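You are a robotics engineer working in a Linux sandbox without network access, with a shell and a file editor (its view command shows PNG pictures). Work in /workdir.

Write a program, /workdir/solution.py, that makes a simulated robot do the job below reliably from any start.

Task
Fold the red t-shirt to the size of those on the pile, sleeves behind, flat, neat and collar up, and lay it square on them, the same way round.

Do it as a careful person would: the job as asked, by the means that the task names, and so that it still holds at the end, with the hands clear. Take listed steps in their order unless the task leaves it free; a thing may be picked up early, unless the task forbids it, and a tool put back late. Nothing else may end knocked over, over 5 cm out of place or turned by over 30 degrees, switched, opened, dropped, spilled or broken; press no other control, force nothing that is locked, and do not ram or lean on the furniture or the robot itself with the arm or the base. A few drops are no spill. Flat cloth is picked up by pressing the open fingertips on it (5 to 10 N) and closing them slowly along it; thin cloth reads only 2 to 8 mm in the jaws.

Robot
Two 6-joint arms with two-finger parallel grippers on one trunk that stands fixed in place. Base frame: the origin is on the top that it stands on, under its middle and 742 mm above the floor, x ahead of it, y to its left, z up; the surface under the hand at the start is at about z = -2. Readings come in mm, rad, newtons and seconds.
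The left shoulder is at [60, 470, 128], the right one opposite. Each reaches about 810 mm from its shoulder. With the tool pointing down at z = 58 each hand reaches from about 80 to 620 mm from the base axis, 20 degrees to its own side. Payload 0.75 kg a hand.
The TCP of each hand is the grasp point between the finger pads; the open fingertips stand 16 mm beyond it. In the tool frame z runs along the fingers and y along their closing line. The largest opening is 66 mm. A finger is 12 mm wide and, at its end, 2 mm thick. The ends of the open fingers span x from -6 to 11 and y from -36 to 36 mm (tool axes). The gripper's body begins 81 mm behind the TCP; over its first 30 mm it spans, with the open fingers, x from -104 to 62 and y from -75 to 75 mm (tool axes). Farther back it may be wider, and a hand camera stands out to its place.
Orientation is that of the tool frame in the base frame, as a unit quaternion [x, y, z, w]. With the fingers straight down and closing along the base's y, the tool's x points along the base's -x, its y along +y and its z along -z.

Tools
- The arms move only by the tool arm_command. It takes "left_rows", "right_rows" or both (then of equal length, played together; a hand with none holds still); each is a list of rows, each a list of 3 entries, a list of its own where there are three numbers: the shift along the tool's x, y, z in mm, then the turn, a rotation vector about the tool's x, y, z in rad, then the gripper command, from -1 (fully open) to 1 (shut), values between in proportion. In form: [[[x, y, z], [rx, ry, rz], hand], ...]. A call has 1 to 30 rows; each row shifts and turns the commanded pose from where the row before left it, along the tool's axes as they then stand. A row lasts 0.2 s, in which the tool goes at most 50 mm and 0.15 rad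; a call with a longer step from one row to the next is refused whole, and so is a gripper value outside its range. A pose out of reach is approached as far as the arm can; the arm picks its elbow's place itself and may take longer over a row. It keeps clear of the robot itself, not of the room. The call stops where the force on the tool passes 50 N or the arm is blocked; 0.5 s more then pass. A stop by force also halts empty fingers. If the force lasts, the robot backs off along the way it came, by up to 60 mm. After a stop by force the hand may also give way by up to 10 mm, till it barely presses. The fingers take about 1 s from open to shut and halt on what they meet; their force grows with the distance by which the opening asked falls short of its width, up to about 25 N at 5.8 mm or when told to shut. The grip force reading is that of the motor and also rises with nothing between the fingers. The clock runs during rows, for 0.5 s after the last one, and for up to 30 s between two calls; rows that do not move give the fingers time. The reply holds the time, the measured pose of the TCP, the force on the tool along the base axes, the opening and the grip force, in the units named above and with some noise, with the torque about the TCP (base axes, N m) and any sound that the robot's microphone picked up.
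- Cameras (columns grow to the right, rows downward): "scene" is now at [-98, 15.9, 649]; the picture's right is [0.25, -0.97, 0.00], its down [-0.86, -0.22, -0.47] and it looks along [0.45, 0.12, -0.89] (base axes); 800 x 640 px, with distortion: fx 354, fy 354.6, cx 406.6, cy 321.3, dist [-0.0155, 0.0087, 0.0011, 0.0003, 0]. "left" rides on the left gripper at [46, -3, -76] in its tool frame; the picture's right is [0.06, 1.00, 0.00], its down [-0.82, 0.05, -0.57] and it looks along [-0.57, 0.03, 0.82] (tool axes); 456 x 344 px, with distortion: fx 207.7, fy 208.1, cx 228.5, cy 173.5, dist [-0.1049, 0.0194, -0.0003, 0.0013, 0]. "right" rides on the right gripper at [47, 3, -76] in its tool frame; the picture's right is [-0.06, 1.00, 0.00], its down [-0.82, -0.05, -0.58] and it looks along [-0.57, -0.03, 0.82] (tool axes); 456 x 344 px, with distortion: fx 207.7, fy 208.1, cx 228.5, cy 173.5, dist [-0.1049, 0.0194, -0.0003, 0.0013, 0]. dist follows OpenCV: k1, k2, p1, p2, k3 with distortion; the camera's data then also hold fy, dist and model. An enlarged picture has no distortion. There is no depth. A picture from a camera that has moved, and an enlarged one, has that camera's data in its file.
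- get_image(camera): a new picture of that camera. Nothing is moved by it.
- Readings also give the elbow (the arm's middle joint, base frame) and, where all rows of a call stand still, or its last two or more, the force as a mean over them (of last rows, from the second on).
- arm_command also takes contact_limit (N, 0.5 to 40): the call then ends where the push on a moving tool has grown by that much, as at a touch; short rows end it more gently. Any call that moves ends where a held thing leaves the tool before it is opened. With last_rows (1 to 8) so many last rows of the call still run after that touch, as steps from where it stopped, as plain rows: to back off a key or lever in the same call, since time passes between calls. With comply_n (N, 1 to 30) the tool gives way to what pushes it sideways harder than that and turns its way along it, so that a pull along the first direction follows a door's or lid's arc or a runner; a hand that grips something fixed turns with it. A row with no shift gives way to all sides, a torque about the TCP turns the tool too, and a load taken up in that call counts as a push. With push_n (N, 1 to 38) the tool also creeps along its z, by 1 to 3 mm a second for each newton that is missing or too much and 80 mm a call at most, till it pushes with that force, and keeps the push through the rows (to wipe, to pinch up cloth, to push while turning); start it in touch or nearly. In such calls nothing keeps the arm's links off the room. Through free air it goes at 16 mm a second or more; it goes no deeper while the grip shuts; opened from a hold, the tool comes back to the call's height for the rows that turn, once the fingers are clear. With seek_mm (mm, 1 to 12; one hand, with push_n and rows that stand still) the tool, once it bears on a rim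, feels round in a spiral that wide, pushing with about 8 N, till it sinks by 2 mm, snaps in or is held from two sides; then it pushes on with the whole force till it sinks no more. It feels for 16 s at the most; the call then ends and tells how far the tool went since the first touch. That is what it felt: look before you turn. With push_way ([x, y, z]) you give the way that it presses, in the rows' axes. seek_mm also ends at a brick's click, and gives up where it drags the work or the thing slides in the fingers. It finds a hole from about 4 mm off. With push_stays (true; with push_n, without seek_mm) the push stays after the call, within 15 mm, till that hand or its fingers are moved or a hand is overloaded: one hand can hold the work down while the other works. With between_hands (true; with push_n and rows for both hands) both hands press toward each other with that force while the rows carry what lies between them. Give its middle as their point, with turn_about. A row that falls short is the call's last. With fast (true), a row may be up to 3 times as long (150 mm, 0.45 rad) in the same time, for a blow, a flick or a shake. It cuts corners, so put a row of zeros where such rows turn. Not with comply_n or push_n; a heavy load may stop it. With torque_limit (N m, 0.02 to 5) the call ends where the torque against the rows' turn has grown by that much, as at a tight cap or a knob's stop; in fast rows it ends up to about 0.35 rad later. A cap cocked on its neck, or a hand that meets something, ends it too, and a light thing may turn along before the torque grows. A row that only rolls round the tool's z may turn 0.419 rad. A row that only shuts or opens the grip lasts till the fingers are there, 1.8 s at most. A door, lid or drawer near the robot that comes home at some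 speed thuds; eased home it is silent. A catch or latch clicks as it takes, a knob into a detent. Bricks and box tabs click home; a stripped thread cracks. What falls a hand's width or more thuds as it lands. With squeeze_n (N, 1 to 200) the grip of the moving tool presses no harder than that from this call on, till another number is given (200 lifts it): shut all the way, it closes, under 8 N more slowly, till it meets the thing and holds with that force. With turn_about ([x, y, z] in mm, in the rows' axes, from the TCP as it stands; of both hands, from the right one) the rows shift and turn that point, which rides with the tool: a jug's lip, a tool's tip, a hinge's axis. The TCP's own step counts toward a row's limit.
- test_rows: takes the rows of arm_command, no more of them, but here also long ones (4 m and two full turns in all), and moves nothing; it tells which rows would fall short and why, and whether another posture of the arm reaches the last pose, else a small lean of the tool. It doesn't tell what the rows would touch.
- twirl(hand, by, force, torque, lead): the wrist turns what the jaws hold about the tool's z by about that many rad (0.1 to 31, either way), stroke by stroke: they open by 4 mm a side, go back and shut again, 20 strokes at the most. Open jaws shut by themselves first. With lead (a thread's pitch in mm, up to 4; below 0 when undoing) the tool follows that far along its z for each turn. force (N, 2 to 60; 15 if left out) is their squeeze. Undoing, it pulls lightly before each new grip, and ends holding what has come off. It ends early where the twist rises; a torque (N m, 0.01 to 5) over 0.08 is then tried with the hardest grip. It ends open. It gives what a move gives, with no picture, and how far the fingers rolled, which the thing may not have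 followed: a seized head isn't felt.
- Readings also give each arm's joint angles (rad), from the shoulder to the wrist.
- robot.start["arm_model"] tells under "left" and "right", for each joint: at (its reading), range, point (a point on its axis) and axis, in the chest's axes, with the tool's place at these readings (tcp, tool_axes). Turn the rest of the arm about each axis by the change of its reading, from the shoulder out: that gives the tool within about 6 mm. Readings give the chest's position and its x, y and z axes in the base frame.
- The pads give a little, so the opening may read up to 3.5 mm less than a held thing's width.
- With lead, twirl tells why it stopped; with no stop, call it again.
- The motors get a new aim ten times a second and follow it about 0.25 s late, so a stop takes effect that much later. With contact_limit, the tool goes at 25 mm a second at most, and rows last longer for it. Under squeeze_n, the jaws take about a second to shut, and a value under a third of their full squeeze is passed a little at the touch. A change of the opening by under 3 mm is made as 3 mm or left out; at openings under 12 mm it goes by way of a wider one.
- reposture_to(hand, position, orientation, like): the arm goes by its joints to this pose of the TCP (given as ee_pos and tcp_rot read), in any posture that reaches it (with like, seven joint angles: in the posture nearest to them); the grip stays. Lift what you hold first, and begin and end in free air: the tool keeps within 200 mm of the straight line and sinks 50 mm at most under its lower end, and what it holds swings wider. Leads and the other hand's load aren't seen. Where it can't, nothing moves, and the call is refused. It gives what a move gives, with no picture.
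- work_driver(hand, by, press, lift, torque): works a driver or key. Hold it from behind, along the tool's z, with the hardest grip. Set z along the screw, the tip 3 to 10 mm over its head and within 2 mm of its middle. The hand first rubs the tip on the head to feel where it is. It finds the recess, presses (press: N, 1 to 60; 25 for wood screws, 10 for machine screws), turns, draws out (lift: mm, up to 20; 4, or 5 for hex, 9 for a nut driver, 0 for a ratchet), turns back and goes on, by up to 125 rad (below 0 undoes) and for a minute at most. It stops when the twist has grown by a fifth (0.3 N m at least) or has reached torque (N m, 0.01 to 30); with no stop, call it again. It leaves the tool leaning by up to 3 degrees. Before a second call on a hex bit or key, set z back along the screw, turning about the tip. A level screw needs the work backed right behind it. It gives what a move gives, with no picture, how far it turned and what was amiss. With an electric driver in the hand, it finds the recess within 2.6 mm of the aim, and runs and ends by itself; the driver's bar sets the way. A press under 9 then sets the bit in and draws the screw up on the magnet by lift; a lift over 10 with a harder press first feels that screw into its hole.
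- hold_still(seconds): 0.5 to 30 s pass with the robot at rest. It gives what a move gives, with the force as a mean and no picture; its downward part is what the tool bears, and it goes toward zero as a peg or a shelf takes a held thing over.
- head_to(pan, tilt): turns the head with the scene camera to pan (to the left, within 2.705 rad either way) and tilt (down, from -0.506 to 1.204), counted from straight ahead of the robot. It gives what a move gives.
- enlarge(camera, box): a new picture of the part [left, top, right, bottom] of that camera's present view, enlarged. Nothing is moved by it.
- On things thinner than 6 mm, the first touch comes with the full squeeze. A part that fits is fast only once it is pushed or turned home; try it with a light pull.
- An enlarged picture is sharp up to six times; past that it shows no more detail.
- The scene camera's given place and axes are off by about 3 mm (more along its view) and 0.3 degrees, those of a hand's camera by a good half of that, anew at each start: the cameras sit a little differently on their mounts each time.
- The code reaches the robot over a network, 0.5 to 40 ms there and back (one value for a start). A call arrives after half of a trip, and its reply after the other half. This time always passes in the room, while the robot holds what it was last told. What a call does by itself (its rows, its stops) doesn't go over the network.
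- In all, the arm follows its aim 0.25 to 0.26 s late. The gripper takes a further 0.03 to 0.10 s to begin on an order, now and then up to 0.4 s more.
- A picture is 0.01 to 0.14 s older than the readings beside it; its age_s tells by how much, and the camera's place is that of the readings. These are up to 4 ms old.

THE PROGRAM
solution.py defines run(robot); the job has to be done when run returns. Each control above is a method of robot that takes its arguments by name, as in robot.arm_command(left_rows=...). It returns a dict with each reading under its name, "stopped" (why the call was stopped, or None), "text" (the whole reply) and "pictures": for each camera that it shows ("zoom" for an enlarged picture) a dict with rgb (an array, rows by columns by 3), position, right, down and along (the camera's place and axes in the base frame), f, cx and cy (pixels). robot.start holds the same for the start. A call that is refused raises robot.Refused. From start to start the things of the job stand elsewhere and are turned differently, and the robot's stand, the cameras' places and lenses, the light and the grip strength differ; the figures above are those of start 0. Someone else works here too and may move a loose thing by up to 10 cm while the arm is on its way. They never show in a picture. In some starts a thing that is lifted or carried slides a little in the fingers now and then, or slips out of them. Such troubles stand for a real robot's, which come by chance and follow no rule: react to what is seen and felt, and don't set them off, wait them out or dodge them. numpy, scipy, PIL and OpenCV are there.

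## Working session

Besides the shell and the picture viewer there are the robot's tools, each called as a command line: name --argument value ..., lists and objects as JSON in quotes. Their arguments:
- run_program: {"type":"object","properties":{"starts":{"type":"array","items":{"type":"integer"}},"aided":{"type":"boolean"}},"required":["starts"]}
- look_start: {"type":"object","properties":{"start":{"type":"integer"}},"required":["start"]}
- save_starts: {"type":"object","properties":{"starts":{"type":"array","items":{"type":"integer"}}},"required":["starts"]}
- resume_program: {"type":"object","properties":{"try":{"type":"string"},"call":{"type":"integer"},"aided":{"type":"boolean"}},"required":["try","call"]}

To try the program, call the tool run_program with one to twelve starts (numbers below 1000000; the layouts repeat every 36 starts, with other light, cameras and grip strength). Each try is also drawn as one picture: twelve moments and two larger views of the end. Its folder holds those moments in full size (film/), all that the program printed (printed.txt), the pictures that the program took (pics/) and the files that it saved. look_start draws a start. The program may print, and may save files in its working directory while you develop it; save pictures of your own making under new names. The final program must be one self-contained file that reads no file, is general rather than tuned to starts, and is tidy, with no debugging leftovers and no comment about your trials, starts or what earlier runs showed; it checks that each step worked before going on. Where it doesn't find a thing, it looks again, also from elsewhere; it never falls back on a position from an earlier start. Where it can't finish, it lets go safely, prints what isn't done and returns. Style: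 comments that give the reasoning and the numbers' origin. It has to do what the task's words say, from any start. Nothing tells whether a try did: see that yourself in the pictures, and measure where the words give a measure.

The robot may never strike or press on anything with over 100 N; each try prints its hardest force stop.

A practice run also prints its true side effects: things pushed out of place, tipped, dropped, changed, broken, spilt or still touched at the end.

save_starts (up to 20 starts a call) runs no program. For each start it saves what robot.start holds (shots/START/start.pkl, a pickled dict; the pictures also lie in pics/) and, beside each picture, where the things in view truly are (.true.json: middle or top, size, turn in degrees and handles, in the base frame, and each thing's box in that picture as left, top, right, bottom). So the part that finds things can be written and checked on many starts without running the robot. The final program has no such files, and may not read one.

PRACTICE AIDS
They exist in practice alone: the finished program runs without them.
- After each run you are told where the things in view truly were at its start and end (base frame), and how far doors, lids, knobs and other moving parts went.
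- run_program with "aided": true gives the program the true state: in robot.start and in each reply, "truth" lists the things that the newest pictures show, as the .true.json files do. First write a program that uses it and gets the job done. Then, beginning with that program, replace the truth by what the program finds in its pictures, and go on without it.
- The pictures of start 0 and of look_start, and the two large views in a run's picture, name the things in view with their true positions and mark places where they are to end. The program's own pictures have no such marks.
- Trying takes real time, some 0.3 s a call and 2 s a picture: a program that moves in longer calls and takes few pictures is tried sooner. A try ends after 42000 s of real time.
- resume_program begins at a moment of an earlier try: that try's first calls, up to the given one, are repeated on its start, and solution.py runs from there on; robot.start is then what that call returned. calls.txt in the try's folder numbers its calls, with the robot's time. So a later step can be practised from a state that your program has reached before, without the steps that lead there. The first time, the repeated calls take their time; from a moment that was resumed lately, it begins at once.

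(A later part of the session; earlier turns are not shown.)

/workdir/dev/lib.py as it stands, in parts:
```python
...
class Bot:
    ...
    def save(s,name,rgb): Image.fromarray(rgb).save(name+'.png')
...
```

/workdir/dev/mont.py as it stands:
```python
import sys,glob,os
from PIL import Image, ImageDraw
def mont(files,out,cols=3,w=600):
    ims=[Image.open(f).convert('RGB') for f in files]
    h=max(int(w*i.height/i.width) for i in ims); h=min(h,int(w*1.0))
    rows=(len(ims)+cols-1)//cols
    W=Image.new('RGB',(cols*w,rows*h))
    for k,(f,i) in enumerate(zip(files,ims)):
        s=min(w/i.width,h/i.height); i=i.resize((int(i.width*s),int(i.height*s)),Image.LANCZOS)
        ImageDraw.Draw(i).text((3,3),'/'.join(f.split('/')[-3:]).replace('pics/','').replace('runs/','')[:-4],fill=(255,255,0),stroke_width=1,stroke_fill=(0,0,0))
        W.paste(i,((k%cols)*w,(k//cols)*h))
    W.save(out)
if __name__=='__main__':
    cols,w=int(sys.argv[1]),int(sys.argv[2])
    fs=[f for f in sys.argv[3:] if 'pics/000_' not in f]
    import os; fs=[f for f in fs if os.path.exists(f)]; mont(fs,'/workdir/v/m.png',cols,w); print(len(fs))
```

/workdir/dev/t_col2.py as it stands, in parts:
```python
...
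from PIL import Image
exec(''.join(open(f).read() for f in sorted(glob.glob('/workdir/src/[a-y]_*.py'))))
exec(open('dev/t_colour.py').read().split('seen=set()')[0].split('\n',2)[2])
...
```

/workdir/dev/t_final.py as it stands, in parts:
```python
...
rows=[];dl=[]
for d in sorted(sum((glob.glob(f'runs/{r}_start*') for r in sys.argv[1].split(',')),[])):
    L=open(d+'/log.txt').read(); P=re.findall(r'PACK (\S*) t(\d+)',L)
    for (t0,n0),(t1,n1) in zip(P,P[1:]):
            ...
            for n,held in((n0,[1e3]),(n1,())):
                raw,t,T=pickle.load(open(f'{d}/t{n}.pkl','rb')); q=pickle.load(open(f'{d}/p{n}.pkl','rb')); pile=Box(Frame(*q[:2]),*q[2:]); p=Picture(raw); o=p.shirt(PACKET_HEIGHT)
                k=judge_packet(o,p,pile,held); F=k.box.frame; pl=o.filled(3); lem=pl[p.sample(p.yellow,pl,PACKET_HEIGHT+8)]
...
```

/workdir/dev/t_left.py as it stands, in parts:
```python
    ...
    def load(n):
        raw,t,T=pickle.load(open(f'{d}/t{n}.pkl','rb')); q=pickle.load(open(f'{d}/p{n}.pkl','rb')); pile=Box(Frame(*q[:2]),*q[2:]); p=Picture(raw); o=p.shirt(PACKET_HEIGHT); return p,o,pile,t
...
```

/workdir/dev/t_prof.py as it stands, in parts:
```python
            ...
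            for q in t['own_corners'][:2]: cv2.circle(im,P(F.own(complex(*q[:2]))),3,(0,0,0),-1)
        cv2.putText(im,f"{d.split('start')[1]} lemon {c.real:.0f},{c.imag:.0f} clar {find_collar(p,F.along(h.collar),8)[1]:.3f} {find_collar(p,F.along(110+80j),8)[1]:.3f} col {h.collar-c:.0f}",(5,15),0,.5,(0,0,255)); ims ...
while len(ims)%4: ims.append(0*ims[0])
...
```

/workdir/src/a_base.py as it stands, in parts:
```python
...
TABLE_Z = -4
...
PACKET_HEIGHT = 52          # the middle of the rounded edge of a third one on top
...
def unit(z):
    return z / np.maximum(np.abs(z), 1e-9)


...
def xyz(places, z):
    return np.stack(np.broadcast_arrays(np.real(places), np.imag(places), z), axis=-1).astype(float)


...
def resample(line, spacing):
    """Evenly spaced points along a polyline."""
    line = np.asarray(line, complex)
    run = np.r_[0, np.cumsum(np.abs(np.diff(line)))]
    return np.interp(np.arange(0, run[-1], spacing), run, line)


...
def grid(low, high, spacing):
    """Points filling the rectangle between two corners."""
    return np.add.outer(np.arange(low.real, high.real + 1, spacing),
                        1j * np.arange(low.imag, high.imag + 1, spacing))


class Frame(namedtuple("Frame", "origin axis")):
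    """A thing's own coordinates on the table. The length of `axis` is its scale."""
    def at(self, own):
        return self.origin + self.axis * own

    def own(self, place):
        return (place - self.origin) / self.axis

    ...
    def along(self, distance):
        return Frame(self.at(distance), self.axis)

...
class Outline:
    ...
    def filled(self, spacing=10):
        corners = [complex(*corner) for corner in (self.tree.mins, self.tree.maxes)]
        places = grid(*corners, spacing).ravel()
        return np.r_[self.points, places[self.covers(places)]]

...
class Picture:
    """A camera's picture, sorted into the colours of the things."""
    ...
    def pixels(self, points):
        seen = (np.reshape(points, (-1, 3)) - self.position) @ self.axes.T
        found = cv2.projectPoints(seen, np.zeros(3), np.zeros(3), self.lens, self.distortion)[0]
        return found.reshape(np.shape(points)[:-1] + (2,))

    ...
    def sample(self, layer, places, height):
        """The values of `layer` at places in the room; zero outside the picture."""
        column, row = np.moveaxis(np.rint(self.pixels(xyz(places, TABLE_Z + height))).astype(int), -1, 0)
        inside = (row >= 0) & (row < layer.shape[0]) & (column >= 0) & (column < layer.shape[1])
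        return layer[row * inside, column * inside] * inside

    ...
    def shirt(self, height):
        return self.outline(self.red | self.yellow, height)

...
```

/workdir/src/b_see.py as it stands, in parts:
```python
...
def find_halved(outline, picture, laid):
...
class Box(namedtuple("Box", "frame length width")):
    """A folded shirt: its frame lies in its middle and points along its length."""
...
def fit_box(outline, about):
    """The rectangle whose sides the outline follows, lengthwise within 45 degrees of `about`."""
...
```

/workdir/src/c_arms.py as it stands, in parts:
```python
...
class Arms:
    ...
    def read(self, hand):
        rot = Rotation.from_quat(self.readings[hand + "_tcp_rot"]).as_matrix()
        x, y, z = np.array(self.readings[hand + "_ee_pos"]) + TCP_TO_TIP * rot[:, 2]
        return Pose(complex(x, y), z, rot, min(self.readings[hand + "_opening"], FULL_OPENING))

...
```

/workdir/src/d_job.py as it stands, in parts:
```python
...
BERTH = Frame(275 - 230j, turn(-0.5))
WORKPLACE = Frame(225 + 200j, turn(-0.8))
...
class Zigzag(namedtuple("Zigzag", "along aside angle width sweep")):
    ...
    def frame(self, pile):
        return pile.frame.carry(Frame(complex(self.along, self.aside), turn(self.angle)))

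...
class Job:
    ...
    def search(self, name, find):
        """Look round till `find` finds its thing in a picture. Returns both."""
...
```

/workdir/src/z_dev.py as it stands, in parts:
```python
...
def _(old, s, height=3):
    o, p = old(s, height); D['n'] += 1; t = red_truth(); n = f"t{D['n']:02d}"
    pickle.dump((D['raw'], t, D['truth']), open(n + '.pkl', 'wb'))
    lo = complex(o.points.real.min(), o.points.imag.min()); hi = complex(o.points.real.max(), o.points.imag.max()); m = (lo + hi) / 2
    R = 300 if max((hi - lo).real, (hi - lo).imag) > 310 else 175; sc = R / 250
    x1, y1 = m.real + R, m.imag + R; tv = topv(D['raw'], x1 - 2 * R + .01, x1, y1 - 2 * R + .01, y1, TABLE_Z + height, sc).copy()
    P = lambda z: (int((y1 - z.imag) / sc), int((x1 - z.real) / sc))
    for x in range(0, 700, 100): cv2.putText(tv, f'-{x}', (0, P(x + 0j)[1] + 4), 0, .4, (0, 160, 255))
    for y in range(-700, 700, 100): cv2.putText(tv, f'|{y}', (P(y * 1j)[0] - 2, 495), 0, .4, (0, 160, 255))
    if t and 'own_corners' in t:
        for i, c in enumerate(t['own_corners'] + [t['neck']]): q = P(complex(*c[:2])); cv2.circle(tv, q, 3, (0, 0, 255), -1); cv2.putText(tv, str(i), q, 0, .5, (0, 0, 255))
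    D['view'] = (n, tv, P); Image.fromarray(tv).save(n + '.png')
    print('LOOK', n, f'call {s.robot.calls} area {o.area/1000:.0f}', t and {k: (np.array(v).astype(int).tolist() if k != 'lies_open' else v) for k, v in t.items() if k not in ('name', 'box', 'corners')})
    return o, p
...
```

```bash
cd /workdir && cat > dev/t_half.py <<'EOF'
import glob,pickle,re,sys
exec(''.join(open(f).read() for f in sorted(glob.glob('/workdir/src/[a-y]_*.py'))))
from PIL import Image
cases=[]
for d in sorted(sum((glob.glob(f'runs/{r}_start*') for r in sys.argv[1].split(',')),[])):
    L=open(d+'/log.txt').read()
    # the look right before the two-handed lift
    for m in re.finditer(r'LOOK t(\d+).*\nHALF.*\nPINCH',L):
        n=m[1]; raw,t=pickle.load(open(f'{d}/t{n}.pkl','rb'))[:2]
        rest=L[m.end():]; k=re.search(r'PACK free .*? col (-?\d+)',rest); e=rest.find('DO halve')
        col=int(k[1]) if k and (e<0 or k.start()<e) else None
        cases.append((d[5:].replace('start',''),n,raw,t,col))
pickle.dump(cases,open('/tmp/halves.pkl','wb'))
ims=[]
for name,n,raw,t,col in cases:
    p=Picture(raw); o=p.shirt(6); h=find_halved(o,p,WORKPLACE); F=h.frame
    neck=F.own(complex(*t['neck'][:2])); C=[F.own(complex(*c[:2])) for c in t['own_corners']]
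    pl=o.filled(3); lem=F.own(pl[p.sample(p.yellow,pl,8)].mean())
    print(name,n,f'est {h.collar.real:.0f},{h.collar.imag:.0f} neck {neck.real:.0f},{neck.imag:.0f} diff {(h.collar-neck).imag:.0f} lemon {lem.real:.0f},{lem.imag:.0f}',[f'{c.real:.0f},{c.imag:.0f}' for c in C],'->',col)
    G=F.at(grid(-20-130j,279+129j,1))[::-1,::-1]; px=p.pixels(xyz(G,TABLE_Z+8)).astype(np.float32); im=cv2.remap(raw['rgb'],px[...,0],px[...,1],1).copy()
    P=lambda q:(int(130-q.imag),int(280-q.real))
    cv2.circle(im,P(neck),3,(0,0,255),-1)
    for s in (-56j,0,56j,-62): cv2.circle(im,P(h.collar+s),2,(0,255,0),-1)
    cv2.putText(im,f'{name} {col}',(2,295),0,.5,(255,255,255)); Image.fromarray(im).save(f'/tmp/hv_{name}_{n}.png')
EOF
rm -f /tmp/hv_*; python3 dev/t_half.py 045,046,053; python3 dev/mont.py 7 260 /tmp/hv_046* /tmp/hv_053*
```

```text
045_1 13 est 213,8 neck 192,2 diff 5 lemon 50,12 ['202,139', '176,-161', '124,-239', '83,186'] -> None
045_10 12 est 226,-3 neck 213,-2 diff -1 lemon 60,-7 ['202,140', '197,-165', '113,-176', '94,168'] -> None
045_11 12 est 222,0 neck 215,-6 diff 6 lemon 57,0 ['204,151', '191,-160', '100,-176', '98,191'] -> None
045_13 12 est 209,-25 neck 197,-24 diff -1 lemon 53,1 ['200,162', '205,-151', '104,-174', '121,163'] -> None
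045_2 14 est 211,9 neck 191,-2 diff 11 lemon 41,14 ['212,145', '200,-158', '98,-184', '117,159'] -> None
045_24 12 est 213,-1 neck 205,-1 diff 0 lemon 53,5 ['200,162', '203,-147', '127,-174', '116,165'] -> None
045_28 11 est 203,2 neck 189,1 diff 1 lemon 53,17 ['195,162', '185,-147', '99,-169', '97,160'] -> None
045_5 13 est 216,-7 neck 204,-15 diff 8 lemon 55,-0 ['199,154', '188,-158', '84,-190', '116,158'] -> None
045_6 13 est 207,-2 neck 187,-6 diff 3 lemon 46,9 ['204,155', '202,-153', '96,-238', '108,238'] -> None
045_7 13 est 213,-1 neck 204,-5 diff 4 lemon 52,6 ['211,158', '196,-161', '131,-166', '116,160'] -> None
045_9 13 est 215,-14 neck 208,-15 diff 1 lemon 57,-4 ['198,145', '193,-159', '109,-170', '119,167'] -> None
046_100 09 est 213,0 neck 206,-2 diff 3 lemon 48,6 ['218,138', '194,-160', '121,-154', '136,155'] -> None
046_101 09 est 214,-7 neck 200,-12 diff 5 lemon 52,-1 ['212,152', '202,-168', '119,-172', '91,193'] -> None
046_101 16 est 213,-0 neck 200,-6 diff 5 lemon 49,0 ['211,153', '201,-163', '115,-172', '122,150'] -> 8
046_102 11 est 224,8 neck 212,-3 diff 11 lemon 55,-4 ['206,134', '193,-160', '108,-222', '102,198'] -> None
046_103 10 est 214,5 neck 197,-5 diff 10 lemon 50,5 ['209,142', '198,-167', '96,-206', '96,173'] -> None
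046_104 11 est 209,-11 neck 194,-20 diff 9 lemon 49,6 ['201,164', '209,-151', '87,-178', '116,156'] -> -8
046_105 13 est 225,3 neck 208,-13 diff 16 lemon 56,4 ['201,139', '195,-173', '88,-193', '109,160'] -> None
046_107 08 est 216,8 neck 210,6 diff 2 lemon 49,3 ['214,151', '193,-146', '129,-146', '131,171'] -> 28
046_108 08 est 205,-1 neck 196,-6 diff 5 lemon 53,7 ['204,157', '199,-160', '91,-182', '92,162'] -> -14
046_109 09 est 197,-10 neck 186,-17 diff 6 lemon 54,7 ['197,158', '201,-158', '75,-192', '94,169'] -> 4
046_110 11 est 221,2 neck 205,-4 diff 7 lemon 53,4 ['212,148', '202,-161', '97,-203', '99,207'] -> None
046_111 08 est 208,1 neck 197,-2 diff 3 lemon 47,16 ['206,164', '211,-145', '105,-158', '105,180'] -> 6
053_112 13 est 207,10 neck 194,1 diff 9 lemon 46,10 ['205,147', '177,-146', '97,-179', '83,169'] -> 6
053_113 16 est 212,-15 neck 204,-29 diff 14 lemon 52,3 ['205,150', '200,-166', '110,-165', '109,155'] -> 6
053_114 10 est 218,-11 neck 202,-28 diff 17 lemon 51,-3 ['206,152', '209,-158', '105,-169', '121,211'] -> -13
053_115 10 est 219,-4 neck 211,-4 diff -0 lemon 52,2 ['212,160', '200,-156', '91,-193', '99,208'] -> None
053_116 09 est 215,-10 neck 208,-16 diff 6 lemon 52,3 ['208,160', '211,-154', '104,-170', '103,188'] -> None
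053_117 12 est 198,-13 neck 194,-10 diff -2 lemon 45,1 ['207,159', '202,-157', '79,-181', '106,171'] -> None
053_118 10 est 207,-14 neck 189,-15 diff 1 lemon 50,15 ['193,156', '198,-154', '68,-183', '91,197'] -> 11
053_119 08 est 212,4 neck 197,-7 diff 11 lemon 48,10 ['209,152', '204,-156', '85,-191', '86,202'] -> -18
053_120 09 est 210,-4 neck 198,-7 diff 4 lemon 48,14 ['197,168', '202,-145', '83,-167', '97,218'] -> -8
053_121 11 est 219,-12 neck 202,-23 diff 11 lemon 53,-4 ['193,160', '207,-144', '77,-191', '101,165'] -> -18
053_122 10 est 209,14 neck 204,5 diff 9 lemon 44,5 ['219,133', '180,-166', '123,-161', '103,162'] -> None
053_123 12 est 206,-16 neck 193,-20 diff 4 lemon 52,7 ['191,156', '197,-161', '95,-133', '106,160'] -> 5
24
```

View /workdir/v/m.png

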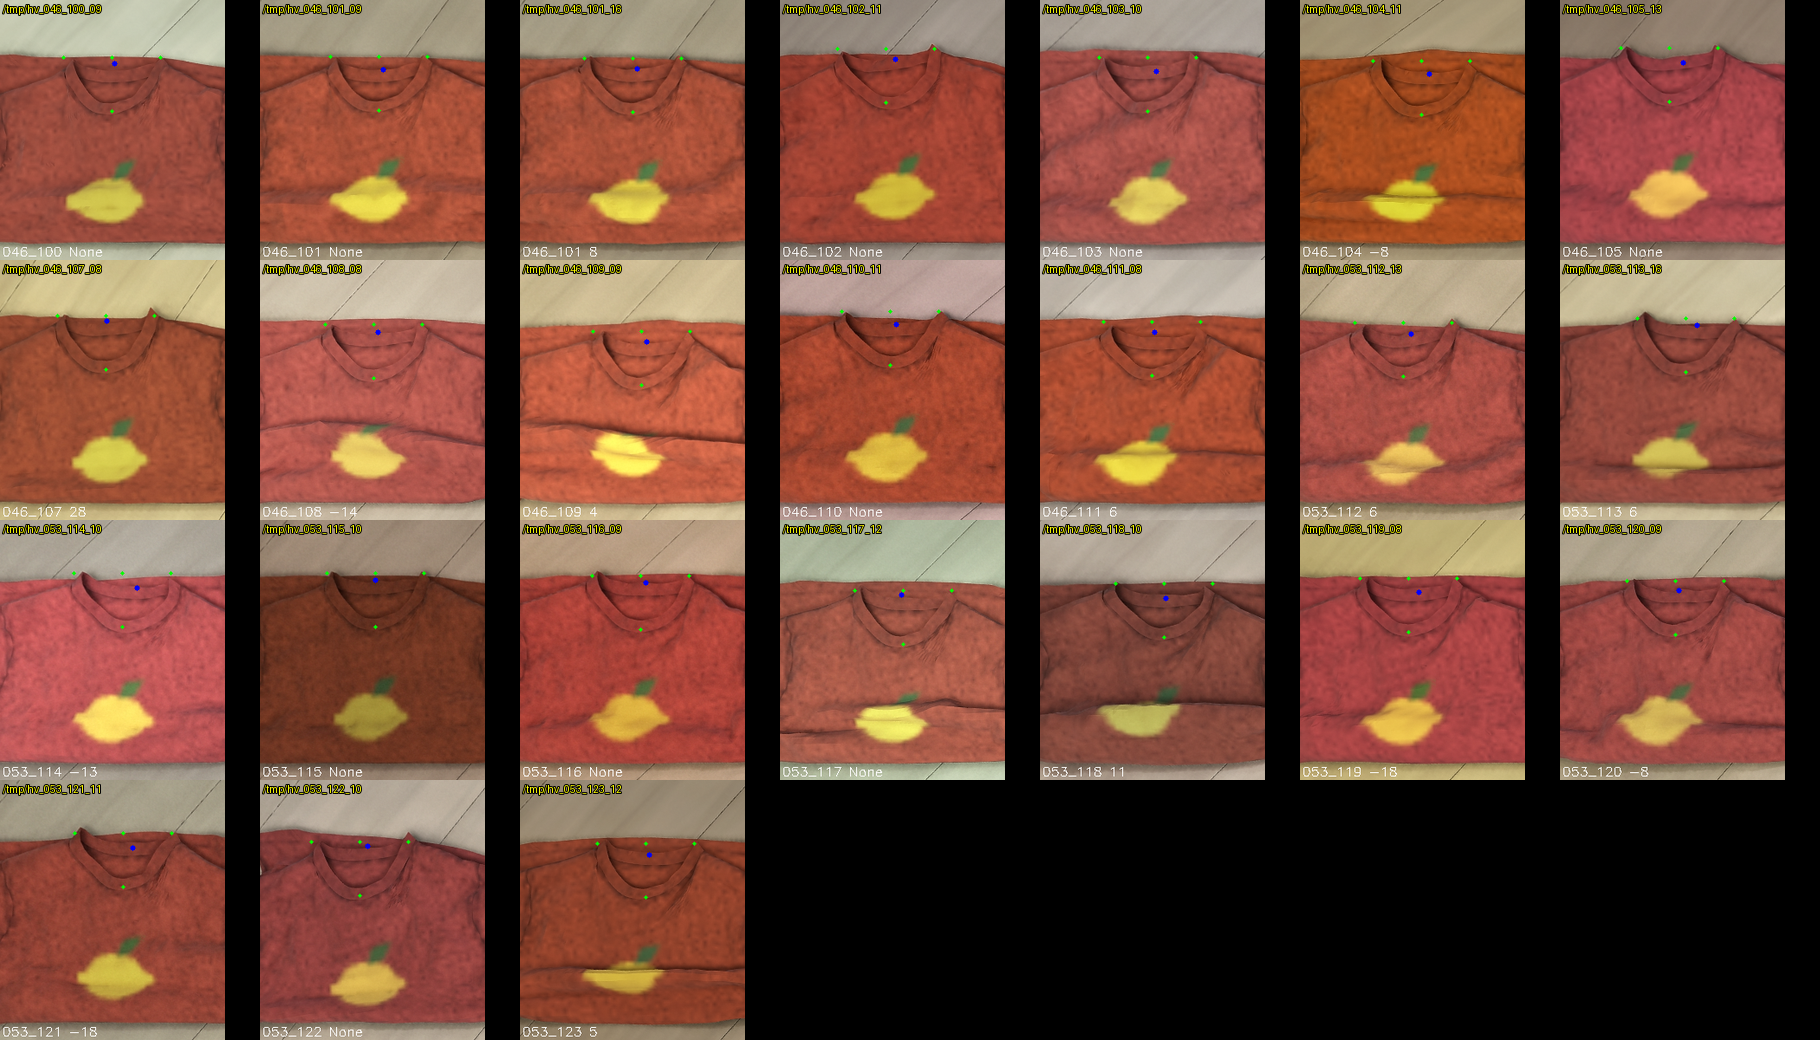

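```bash
cd /workdir && cat > /tmp/t6.py <<'EOF'
import glob,pickle,re,sys
exec(''.join(open(f).read() for f in sorted(glob.glob('/workdir/src/[a-y]_*.py'))))
from multiprocessing import Pool
cases=pickle.load(open('/tmp/halves.pkl','rb'))
C=[]
for name,n,raw,t,col in cases:
    p=Picture(raw); o=p.shirt(6); h=find_halved(o,p,WORKPLACE); F=h.frame
    cloth = p.light * cv2.erode(p.red.astype(np.uint8), np.ones((3, 3)))
    G=F.at(grid(80-130j,290+130j,1)); im=p.sample(cloth,G,8)
    C.append((name,im,F.own(complex(*t['neck'][:2])),col))
def clar(im,hw,dp,ex,offs=(10,7,2,-2,-7,-10),lim=.92,clip=.2):
    across=np.linspace(-lim,lim,31); nl=resample(dp*(np.abs(across)**ex-1)+1j*hw*across,3); no=1j*unit(np.gradient(nl))
    sh=grid(-34-34j,34+34j,2).ravel()+223
    def S(q): return im[np.rint(q.real-80).astype(int),np.rint(q.imag+130).astype(int)]
    light=np.array([S(sh[:,None]+nl+off*no) for off in offs])
    shadows, band = np.minimum(light[[0, 4]], light[[1, 5]]), light[2:4].mean(axis=0) + 1e-6
    return sh,np.mean(np.clip(1 - shadows / band, -clip, clip) * light.all(axis=0), axis=(0, 2))
def ev(a):
    out=[]
    R=[clar(c[1],*a) for c in C]
    for T in (.007,.003):
        E=np.array([np.average(sh,weights=np.exp(cl/T))-c[2] for (sh,cl),c in zip(R,C)])
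        out+= [E.imag.mean(),E.imag.std(),E.real.mean(),E.real.std()]
    return a,np.round(out,1),round(np.mean([cl.max() for _,cl in R]),4)
with Pool(8) as P:
    R=P.map(ev,list(product((50,53,56,59,62),(54,58,62),(2.1,2.5,3))))
for r in sorted(R,key=lambda r:-r[2])[:12]: print(*r)
print([r for r in R if r[0]==(56,62,2.1)])
for r in sorted(R,key=lambda r:r[1][1])[:6]: print(*r)
EOF
python3 /tmp/t6.py; nproc
```

```text
(56, 54, 2.5) [4.9 4.2 7.  4.2 4.9 4.2 6.9 4.2] 0.1555
(59, 58, 2.1) [5.  4.2 9.6 4.1 5.  4.3 9.6 4.1] 0.1543
(59, 54, 2.1) [5.1 4.2 6.3 4.2 5.1 4.3 6.3 4.2] 0.1541
(59, 58, 2.5) [ 5.   4.3 11.5  4.2  5.1  4.3 11.5  4.1] 0.154
(56, 54, 2.1) [5.  4.2 5.2 4.1 4.9 4.3 5.1 4.1] 0.1536
(59, 54, 2.5) [5.1 4.2 8.4 4.3 5.2 4.3 8.5 4.3] 0.1522
(59, 62, 2.5) [ 5.   4.2 14.8  4.2  5.   4.3 14.7  4.2] 0.1514
(56, 54, 3) [4.8 4.1 8.9 4.3 4.9 4.2 8.8 4.4] 0.1512
(56, 58, 3) [ 4.8  4.2 12.4  4.3  4.9  4.2 12.3  4.4] 0.1504
(56, 58, 2.5) [ 5.   4.2 10.2  4.2  4.9  4.3 10.2  4.3] 0.1501
(59, 62, 3) [ 5.   4.2 17.   4.3  5.   4.2 17.   4.3] 0.1494
(62, 58, 2.1) [ 5.1  4.3 10.7  4.1  5.2  4.3 10.7  4.1] 0.1492
[((56, 62, 2.1), array([ 5.7,  4.8, 12.3,  4.4,  5.7,  4.8, 12. ,  4.2]), np.float32(0.1279))]
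(53, 54, 3) [4.6 4.1 7.8 4.3 4.6 4.  7.5 4.3] 0.146
(53, 58, 3) [ 4.8  4.1 11.3  4.4  4.7  3.9 10.7  4.2] 0.1367
(56, 54, 3) [4.8 4.1 8.9 4.3 4.9 4.2 8.8 4.4] 0.1512
(56, 62, 3) [ 4.8  4.1 15.8  4.3  4.8  4.1 15.6  4.3] 0.1437
(53, 54, 2.5) [4.9 4.2 5.8 4.2 4.9 4.2 5.6 4.3] 0.145
(56, 54, 2.1) [5.  4.2 5.2 4.1 4.9 4.3 5.1 4.1] 0.1536
2
```

```bash
cd /workdir && cat > /tmp/t7.py <<'EOF'
import glob,pickle,re,sys
exec(''.join(open(f).read() for f in sorted(glob.glob('/workdir/src/[a-y]_*.py'))))
from multiprocessing import Pool
C=[]
for d in sorted(sum((glob.glob(f'runs/{r}_start*') for r in ('046','053')),[])):
    L=open(d+'/log.txt').read()
    for tag,n in re.findall(r'PACK (\S*) t(\d+)',L):
        raw,t,T=pickle.load(open(f'{d}/t{n}.pkl','rb')); q=pickle.load(open(f'{d}/p{n}.pkl','rb')); pile=Box(Frame(*q[:2]),*q[2:]); p=Picture(raw); o=p.shirt(PACKET_HEIGHT)
        box=fit_box(o,pile.frame.axis); F=box.frame.along(box.length/2)
        cloth = p.light * cv2.erode(p.red.astype(np.uint8), np.ones((3, 3)))
        im=p.sample(cloth,F.at(grid(-130-150j,70+150j,1)),PACKET_HEIGHT+8)
        kind='held' if not tag else ('free' if abs(pile.frame.origin-BERTH.origin)<50 else 'home')
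        C.append((d[5:]+n,im,F.own(complex(*t['neck'][:2])),kind))
pickle.dump(C,open('/tmp/packs.pkl','wb'))
def clar(im,hw,dp,ex,offs=(10,7,2,-2,-7,-10),lim=.92,clip=.2):
    across=np.linspace(-lim,lim,31); nl=resample(dp*(np.abs(across)**ex-1)+1j*hw*across,3); no=1j*unit(np.gradient(nl))
    sh=grid(-36-60j,36+60j,3).ravel()
    def S(q): return im[np.rint(q.real+130).astype(int),np.rint(q.imag+150).astype(int)]
    light=np.array([S(sh[:,None]+nl+off*no) for off in offs])
    shadows, band = np.minimum(light[[0, 4]], light[[1, 5]]), light[2:4].mean(axis=0) + 1e-6
    return sh,np.mean(np.clip(1 - shadows / band, -clip, clip) * light.all(axis=0), axis=(0, 2))
K=np.array([c[3] for c in C])
def ev(a):
    R=[clar(c[1],*a) for c in C]; out=str(a)
    E=np.array([np.average(sh,weights=np.exp(cl/.007))-c[2] for (sh,cl),c in zip(R,C)]); V=np.array([cl.max() for _,cl in R])
    for k in ('held','free','home'):
        m=K==k; out+=f' | {k} {np.median(E[m].imag):.0f}±{E[m].imag.std():.1f} V {np.percentile(V[m],10)*1000:.0f} {np.median(V[m])*1000:.0f}'
    return out
print({k:(K==k).sum() for k in set(K)})
with Pool(2) as P:
    for r in P.map(ev,[(56,62,2.1),(59,58,2.5),(56,54,2.5),(56,58,2.5),(59,58,2.1),(56,58,2.1),(53,62,2.1),(56,66,2.1),(58,60,2.3),(53,58,2.5)]): print(r)
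EOF
python3 /tmp/t7.py
```

```text
{np.str_('free'): np.int64(16), np.str_('held'): np.int64(99), np.str_('home'): np.int64(12)}
(56, 62, 2.1) | held 5±8.2 V 54 70 | free 4±5.6 V 66 80 | home 5±5.2 V 58 84
(59, 58, 2.5) | held 5±8.7 V 58 74 | free 6±5.7 V 67 91 | home 4±5.9 V 61 87
(56, 54, 2.5) | held 5±8.4 V 59 72 | free 5±5.5 V 66 86 | home 3±5.3 V 63 92
(56, 58, 2.5) | held 5±8.5 V 60 75 | free 4±5.4 V 65 86 | home 3±4.7 V 62 90
(59, 58, 2.1) | held 6±8.6 V 56 71 | free 6±5.6 V 64 82 | home 5±5.7 V 61 87
(56, 58, 2.1) | held 5±8.5 V 57 71 | free 4±5.5 V 66 86 | home 4±5.1 V 56 86
(53, 62, 2.1) | held 5±8.2 V 54 70 | free 4±5.9 V 62 74 | home 3±5.5 V 55 81
(56, 66, 2.1) | held 5±8.1 V 54 69 | free 4±5.8 V 63 76 | home 4±5.5 V 56 79
(58, 60, 2.3) | held 6±8.5 V 58 72 | free 6±5.5 V 64 85 | home 5±5.3 V 59 91
(53, 58, 2.5) | held 4±8.3 V 58 73 | free 2±5.7 V 65 86 | home 3±4.6 V 57 87
```

```bash
cd /workdir && cat > dev/ends.py <<'EOF'
import glob,pickle,re,sys,os
exec(''.join(open(f).read() for f in sorted(glob.glob('/workdir/src/[a-y]_*.py'))))
from PIL import Image
os.system('rm -f /tmp/en_*')
for d in sorted(sum((glob.glob(f'runs/{r}_start*') for r in sys.argv[1].split(',')),[])):
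    L=open(d+'/log.txt').read(); P=re.findall(r'PACK (\S*) t(\d+)',L)
    for (t0,n0),(t1,n) in zip(P,P[1:]):
        if t0=='' and t1=='free':
            raw,t,T=pickle.load(open(f'{d}/t{n}.pkl','rb')); q=pickle.load(open(f'{d}/p{n}.pkl','rb')); pile=Box(Frame(*q[:2]),*q[2:]); p=Picture(raw)
            G=pile.frame.at(grid(-150-130j,149+129j,1))[::-1,::-1]; px=p.pixels(xyz(G,TABLE_Z+PACKET_HEIGHT)).astype(np.float32); im=cv2.remap(raw['rgb'],px[...,0],px[...,1],1).copy()
            cv2.rectangle(im,(int(130-pile.width/2),int(150-pile.length/2)),(int(130+pile.width/2),int(150+pile.length/2)),(0,200,0),1)
            Image.fromarray(im).save(f"/tmp/en_{d[5:].replace('start','')}_{n}.png")
EOF
python3 dev/ends.py 046,053; python3 dev/mont.py 6 300 /tmp/en_*
```

```text
14
```

View /workdir/v/m.png

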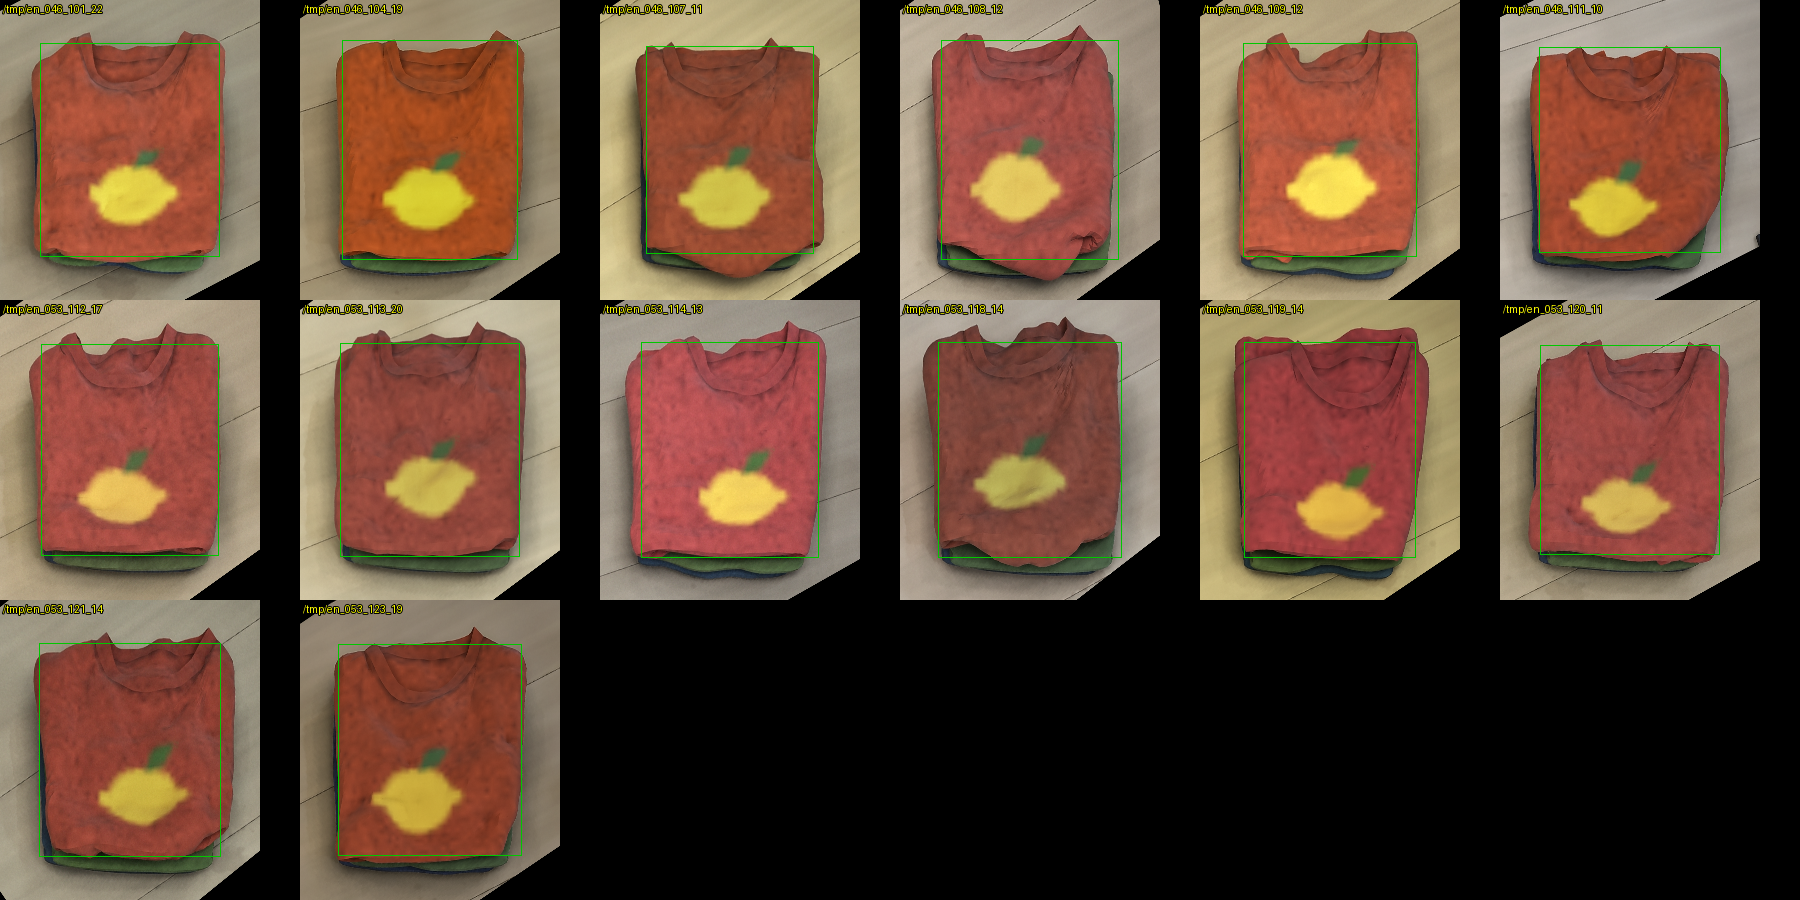

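```bash
cd /workdir && cat > /tmp/t8.py <<'EOF'
import glob,pickle,re,sys
exec(''.join(open(f).read() for f in sorted(glob.glob('/workdir/src/[a-y]_*.py'))))
def clar(p,F,h,reach,lo,hi,hw=58,dp=59,ex=2.5,T=.007,st=2):
    across=np.linspace(lo,hi,31); nl=resample(dp*(np.abs(across)**ex-1)+1j*hw*across,3); no=1j*unit(np.gradient(nl))
    sh=grid(-reach,reach,st).ravel(); cloth = p.light * cv2.erode(p.red.astype(np.uint8), np.ones((3, 3)))
    light=np.array([p.sample(cloth,F.at(sh[:,None]+nl+off*no),h) for off in (10,7,2,-2,-7,-10)])
    shadows, band = np.minimum(light[[0, 4]], light[[1, 5]]), light[2:4].mean(axis=0) + 1e-6
    cl=np.mean(np.clip(1 - shadows / band, -.2, .2) * light.all(axis=0), axis=(0, 2))
    return F.along(np.average(sh,weights=np.exp(cl/T)))
rows=[]
for d in sorted(sum((glob.glob(f'runs/{r}_start*') for r in sys.argv[1].split(',')),[])):
    L=open(d+'/log.txt').read()
    for m in re.finditer(r'LOOK t(\d+).*\nHALF.*hem-sh (-?\d+)\nPINCH left.*\nPINCH right \((-?\d+),(-?\d+)\).*lean ([\d.]+)',L):
        raw,t=pickle.load(open(f'{d}/t{m[1]}.pkl','rb'))[:2]; rest=L[m.end():].split('DO ')[0]
        P=re.findall(r'PACK  t(\d+)',rest)
        if not P: continue
        p=Picture(raw); o=p.shirt(6); h=find_halved(o,p,WORKPLACE); F=h.frame
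        pin=F.own(complex(int(m[3]),int(m[4]))); full=clar(p,F.along(223),8,34+34j,-.92,.92,st=3); lb=clar(p,full,8,2+16j,.6,1,st=1)
        A=[]
        for n in P:
            raw2,t2,T=pickle.load(open(f'{d}/t{n}.pkl','rb')); q=pickle.load(open(f'{d}/p{n}.pkl','rb')); pile=Box(Frame(*q[:2]),*q[2:]); p2=Picture(raw2); o2=p2.shirt(PACKET_HEIGHT)
            b=fit_box(o2,pile.frame.axis); c=clar(p2,b.frame.along(b.length/2),60,36+60j,-.92,.92,st=3); own=b.frame.own(o2.points); le=own.imag[own.real>45].max()
            A.append((le-b.frame.own(c.origin).imag, le-b.frame.own(complex(*t2['neck'][:2])).imag))
        A=np.array(A); r=[pin.imag-F.own(full.origin).imag,pin.imag-F.own(lb.origin).imag,pin.imag-F.own(complex(*t['neck'][:2])).imag,pin.imag,int(m[2]),100*float(m[5]),*np.median(A,0),A[:,0].std()]
        print(d[5:].replace('start',''),np.round(r).astype(int),len(P)); rows.append(r)
R=np.array(rows); np.set_printoptions(precision=2,suppress=True,linewidth=150); print('pin-full, pin-left, pin-neck, pin, lead, lean | edge-collar, edge-neck, sd'); print(R.mean(0),R.std(0)); print(np.corrcoef(R.T)[6:8]); np.save('/tmp/R.npy',R)
EOF
python3 /tmp/t8.py 045,046,053
```

```text
046_100 [87 91 89 87 22 66 78 94  4] 7
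046_101 [87 88 92 87 22 66 83 91  2] 5
046_102 [88 86 94 91 20 71 84 90  3] 7
046_103 [ 87  87  98  93  28  66 101 106   6] 7
046_104 [88 89 95 75 23 66 88 95  3] 7
046_105 [ 88  86 100  87  12  56  83  85   3] 7
046_107 [85 87 87 93 20 61 83 82  6] 2
046_108 [87 86 90 83 27 66 88 86  3] 3
046_109 [85 89 91 75 29 61 84 79  0] 2
046_110 [88 85 94 89 17 66 77 69  4] 7
046_111 [88 87 89 87 27 66 83 89  0] 1
053_112 [89 88 97 98 24 71 81 84  2] 3
053_113 [ 87  89 101  72  14  61  89 106   2] 3
053_114 [ 95  93 104  76  14  61  99 110   3] 2
053_115 [88 89 87 83 18 56 84 83  4] 7
053_116 [87 87 93 77 20 66 91 98  6] 3
053_117 [86 89 84 74 33 61 82 84  2] 2
053_118 [87 89 88 73 20 61 83 91  2] 3
053_119 [ 89  88  98  91  24  66 106 111   3] 5
053_120 [87 88 90 83 20 66 87 94  0] 1
053_121 [ 88  88  98  75  13  61  97 110   2] 2
053_122 [ 88  91  96 101  35  66  97 113  10] 7
053_123 [89 91 91 72 25 56 84 79  2] 6
pin-full, pin-left, pin-neck, pin, lead, lean | edge-collar, edge-neck, sd
[87.7  88.22 93.34 83.56 22.04 63.61 87.55 92.61  3.16] [ 1.83  1.81  4.98  8.56  5.95  4.14  7.38 11.74  2.29]
[[ 0.34  0.2   0.58  0.05  0.05  0.05  1.    0.85  0.34]
 [ 0.32  0.36  0.59  0.04 -0.04  0.16  0.85  1.    0.31]]
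```

```bash
cd /workdir && cat > dev/halfs.sh <<'EOF'
for d in $(for r in "$@"; do ls -d runs/${r}_*; done); do python3 - $d <<'PY'
import re,sys
d=sys.argv[1]; L=open(d+'/log.txt').read()
for part in L.split('DO halve')[1:]:
    part=part.split('DO ')[0]; f=re.search(r'FLAT \w+ ([\d.]+ len \d+ free \d+ \S+)',part)
    print(d[5:].replace('start',''),f and f[1],' '.join(f'[{a} c{c} L{l}]' for a,c,l in re.findall(r'HALF \((-?\d+),.*collar \((\d+),.*hem-sh (-?\d+)',part)))
PY
done
EOF
bash dev/halfs.sh 045 046 053
```

```text
045_1 1.00 len 436 free 241 (262,1) [-16 c217 L21]
045_10 1.02 len 442 free 257 (262,-1) [-8 c229 L9]
045_11 0.99 len 444 free 252 (264,2) [-22 c225 L6]
045_13 1.01 len 435 free 255 (260,-2) [-15 c210 L20]
045_14 1.00 len 431 free 256 (260,5) [-14 c208 L40]
045_2 1.01 len 439 free 251 (260,-3) [-22 c208 L33]
045_24 1.00 len 430 free 255 (261,2) [-19 c215 L17]
045_28 0.99 len 444 free 260 (265,3) [-17 c206 L21]
045_5 1.01 len 442 free 252 (261,1) [-30 c221 L11]
045_6 1.01 len 441 free 253 (264,-1) [-18 c209 L29]
045_7 1.00 len 444 free 259 (266,4) [-23 c216 L21]
045_9 1.01 len 437 free 258 (259,-2) [-25 c217 L10]
046_100 0.99 len 436 free 260 (262,3) [-20 c211 L22] [-23 c215 L22]
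046_101 1.02 len 435 free 256 (264,0) [-24 c221 L8] [-25 c211 L22] [-29 c215 L22]
046_101 0.99 len 440 free 252 (262,-0) [-23 c209 L17] [-28 c213 L22]
046_102 1.00 len 436 free 244 (261,-2) [-15 c213 L33] [-19 c219 L21] [-19 c219 L20]
046_103 0.99 len 447 free 252 (265,1) [-3 c209 L32] [-7 c215 L28] [-6 c215 L28]
046_104 1.01 len 443 free 255 (265,0) [-15 c221 L5] [-12 c205 L25] [-16 c211 L23]
046_105 1.02 len 442 free 254 (262,-1) [-17 c235 L-17] [-12 c199 L34] [-12 c219 L12] [-15 c223 L12]
046_107 1.01 len 436 free 249 (258,1) [-17 c211 L22] [-21 c217 L20]
046_108 0.99 len 448 free 260 (266,4) [-19 c231 L-12] [-15 c205 L24] [-17 c205 L27]
046_109 1.00 len 444 free 245 (264,3) [-24 c229 L-16] [-22 c195 L26] [-25 c197 L29]
046_110 1.01 len 444 free 258 (265,-2) [-29 c217 L18] [-31 c221 L17]
046_111 1.00 len 438 free 246 (260,-1) [-25 c221 L1] [-21 c201 L26] [-26 c207 L27]
053_112 1.00 len 448 free 256 (264,2) [-24 c230 L-16] [-21 c201 L25] [-27 c207 L24]
053_113 1.01 len 440 free 260 (260,-1) [-30 c228 L-13] [-29 c210 L13] [-31 c212 L14]
053_114 1.00 len 450 free 251 (267,2) [-23 c225 L0] [-21 c222 L4] [-24 c218 L12] [-26 c218 L14]
053_115 1.00 len 439 free 248 (263,1) [-18 c218 L11] [-17 c216 L18] [-19 c219 L18]
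053_115 None 
053_116 1.00 len 447 free 243 (265,0) [-20 c231 L-12] [-16 c216 L18] [-17 c215 L20]
053_116 None 
053_117 0.99 len 440 free 260 (264,1) [-21 c225 L-11] [-19 c195 L28] [-24 c198 L33]
053_118 1.00 len 450 free 254 (265,-1) [-18 c234 L8] [-16 c230 L-11] [-14 c203 L17] [-21 c207 L20]
053_119 1.00 len 443 free 242 (262,2) [-18 c210 L26] [-20 c212 L24]
053_120 0.99 len 447 free 249 (265,-1) [-19 c225 L-6] [-12 c206 L16] [-19 c210 L20]
053_121 1.02 len 440 free 257 (261,-0) [-6 c217 L9] [-7 c216 L13] [-11 c219 L13]
053_122 1.00 len 443 free 260 (265,4) [-10 c201 L47] [-17 c206 L36] [-19 c209 L35]
053_123 1.01 len 442 free 260 (265,3) [-24 c228 L-20] [-18 c189 L38] [-21 c201 L25] [-27 c206 L25]
```

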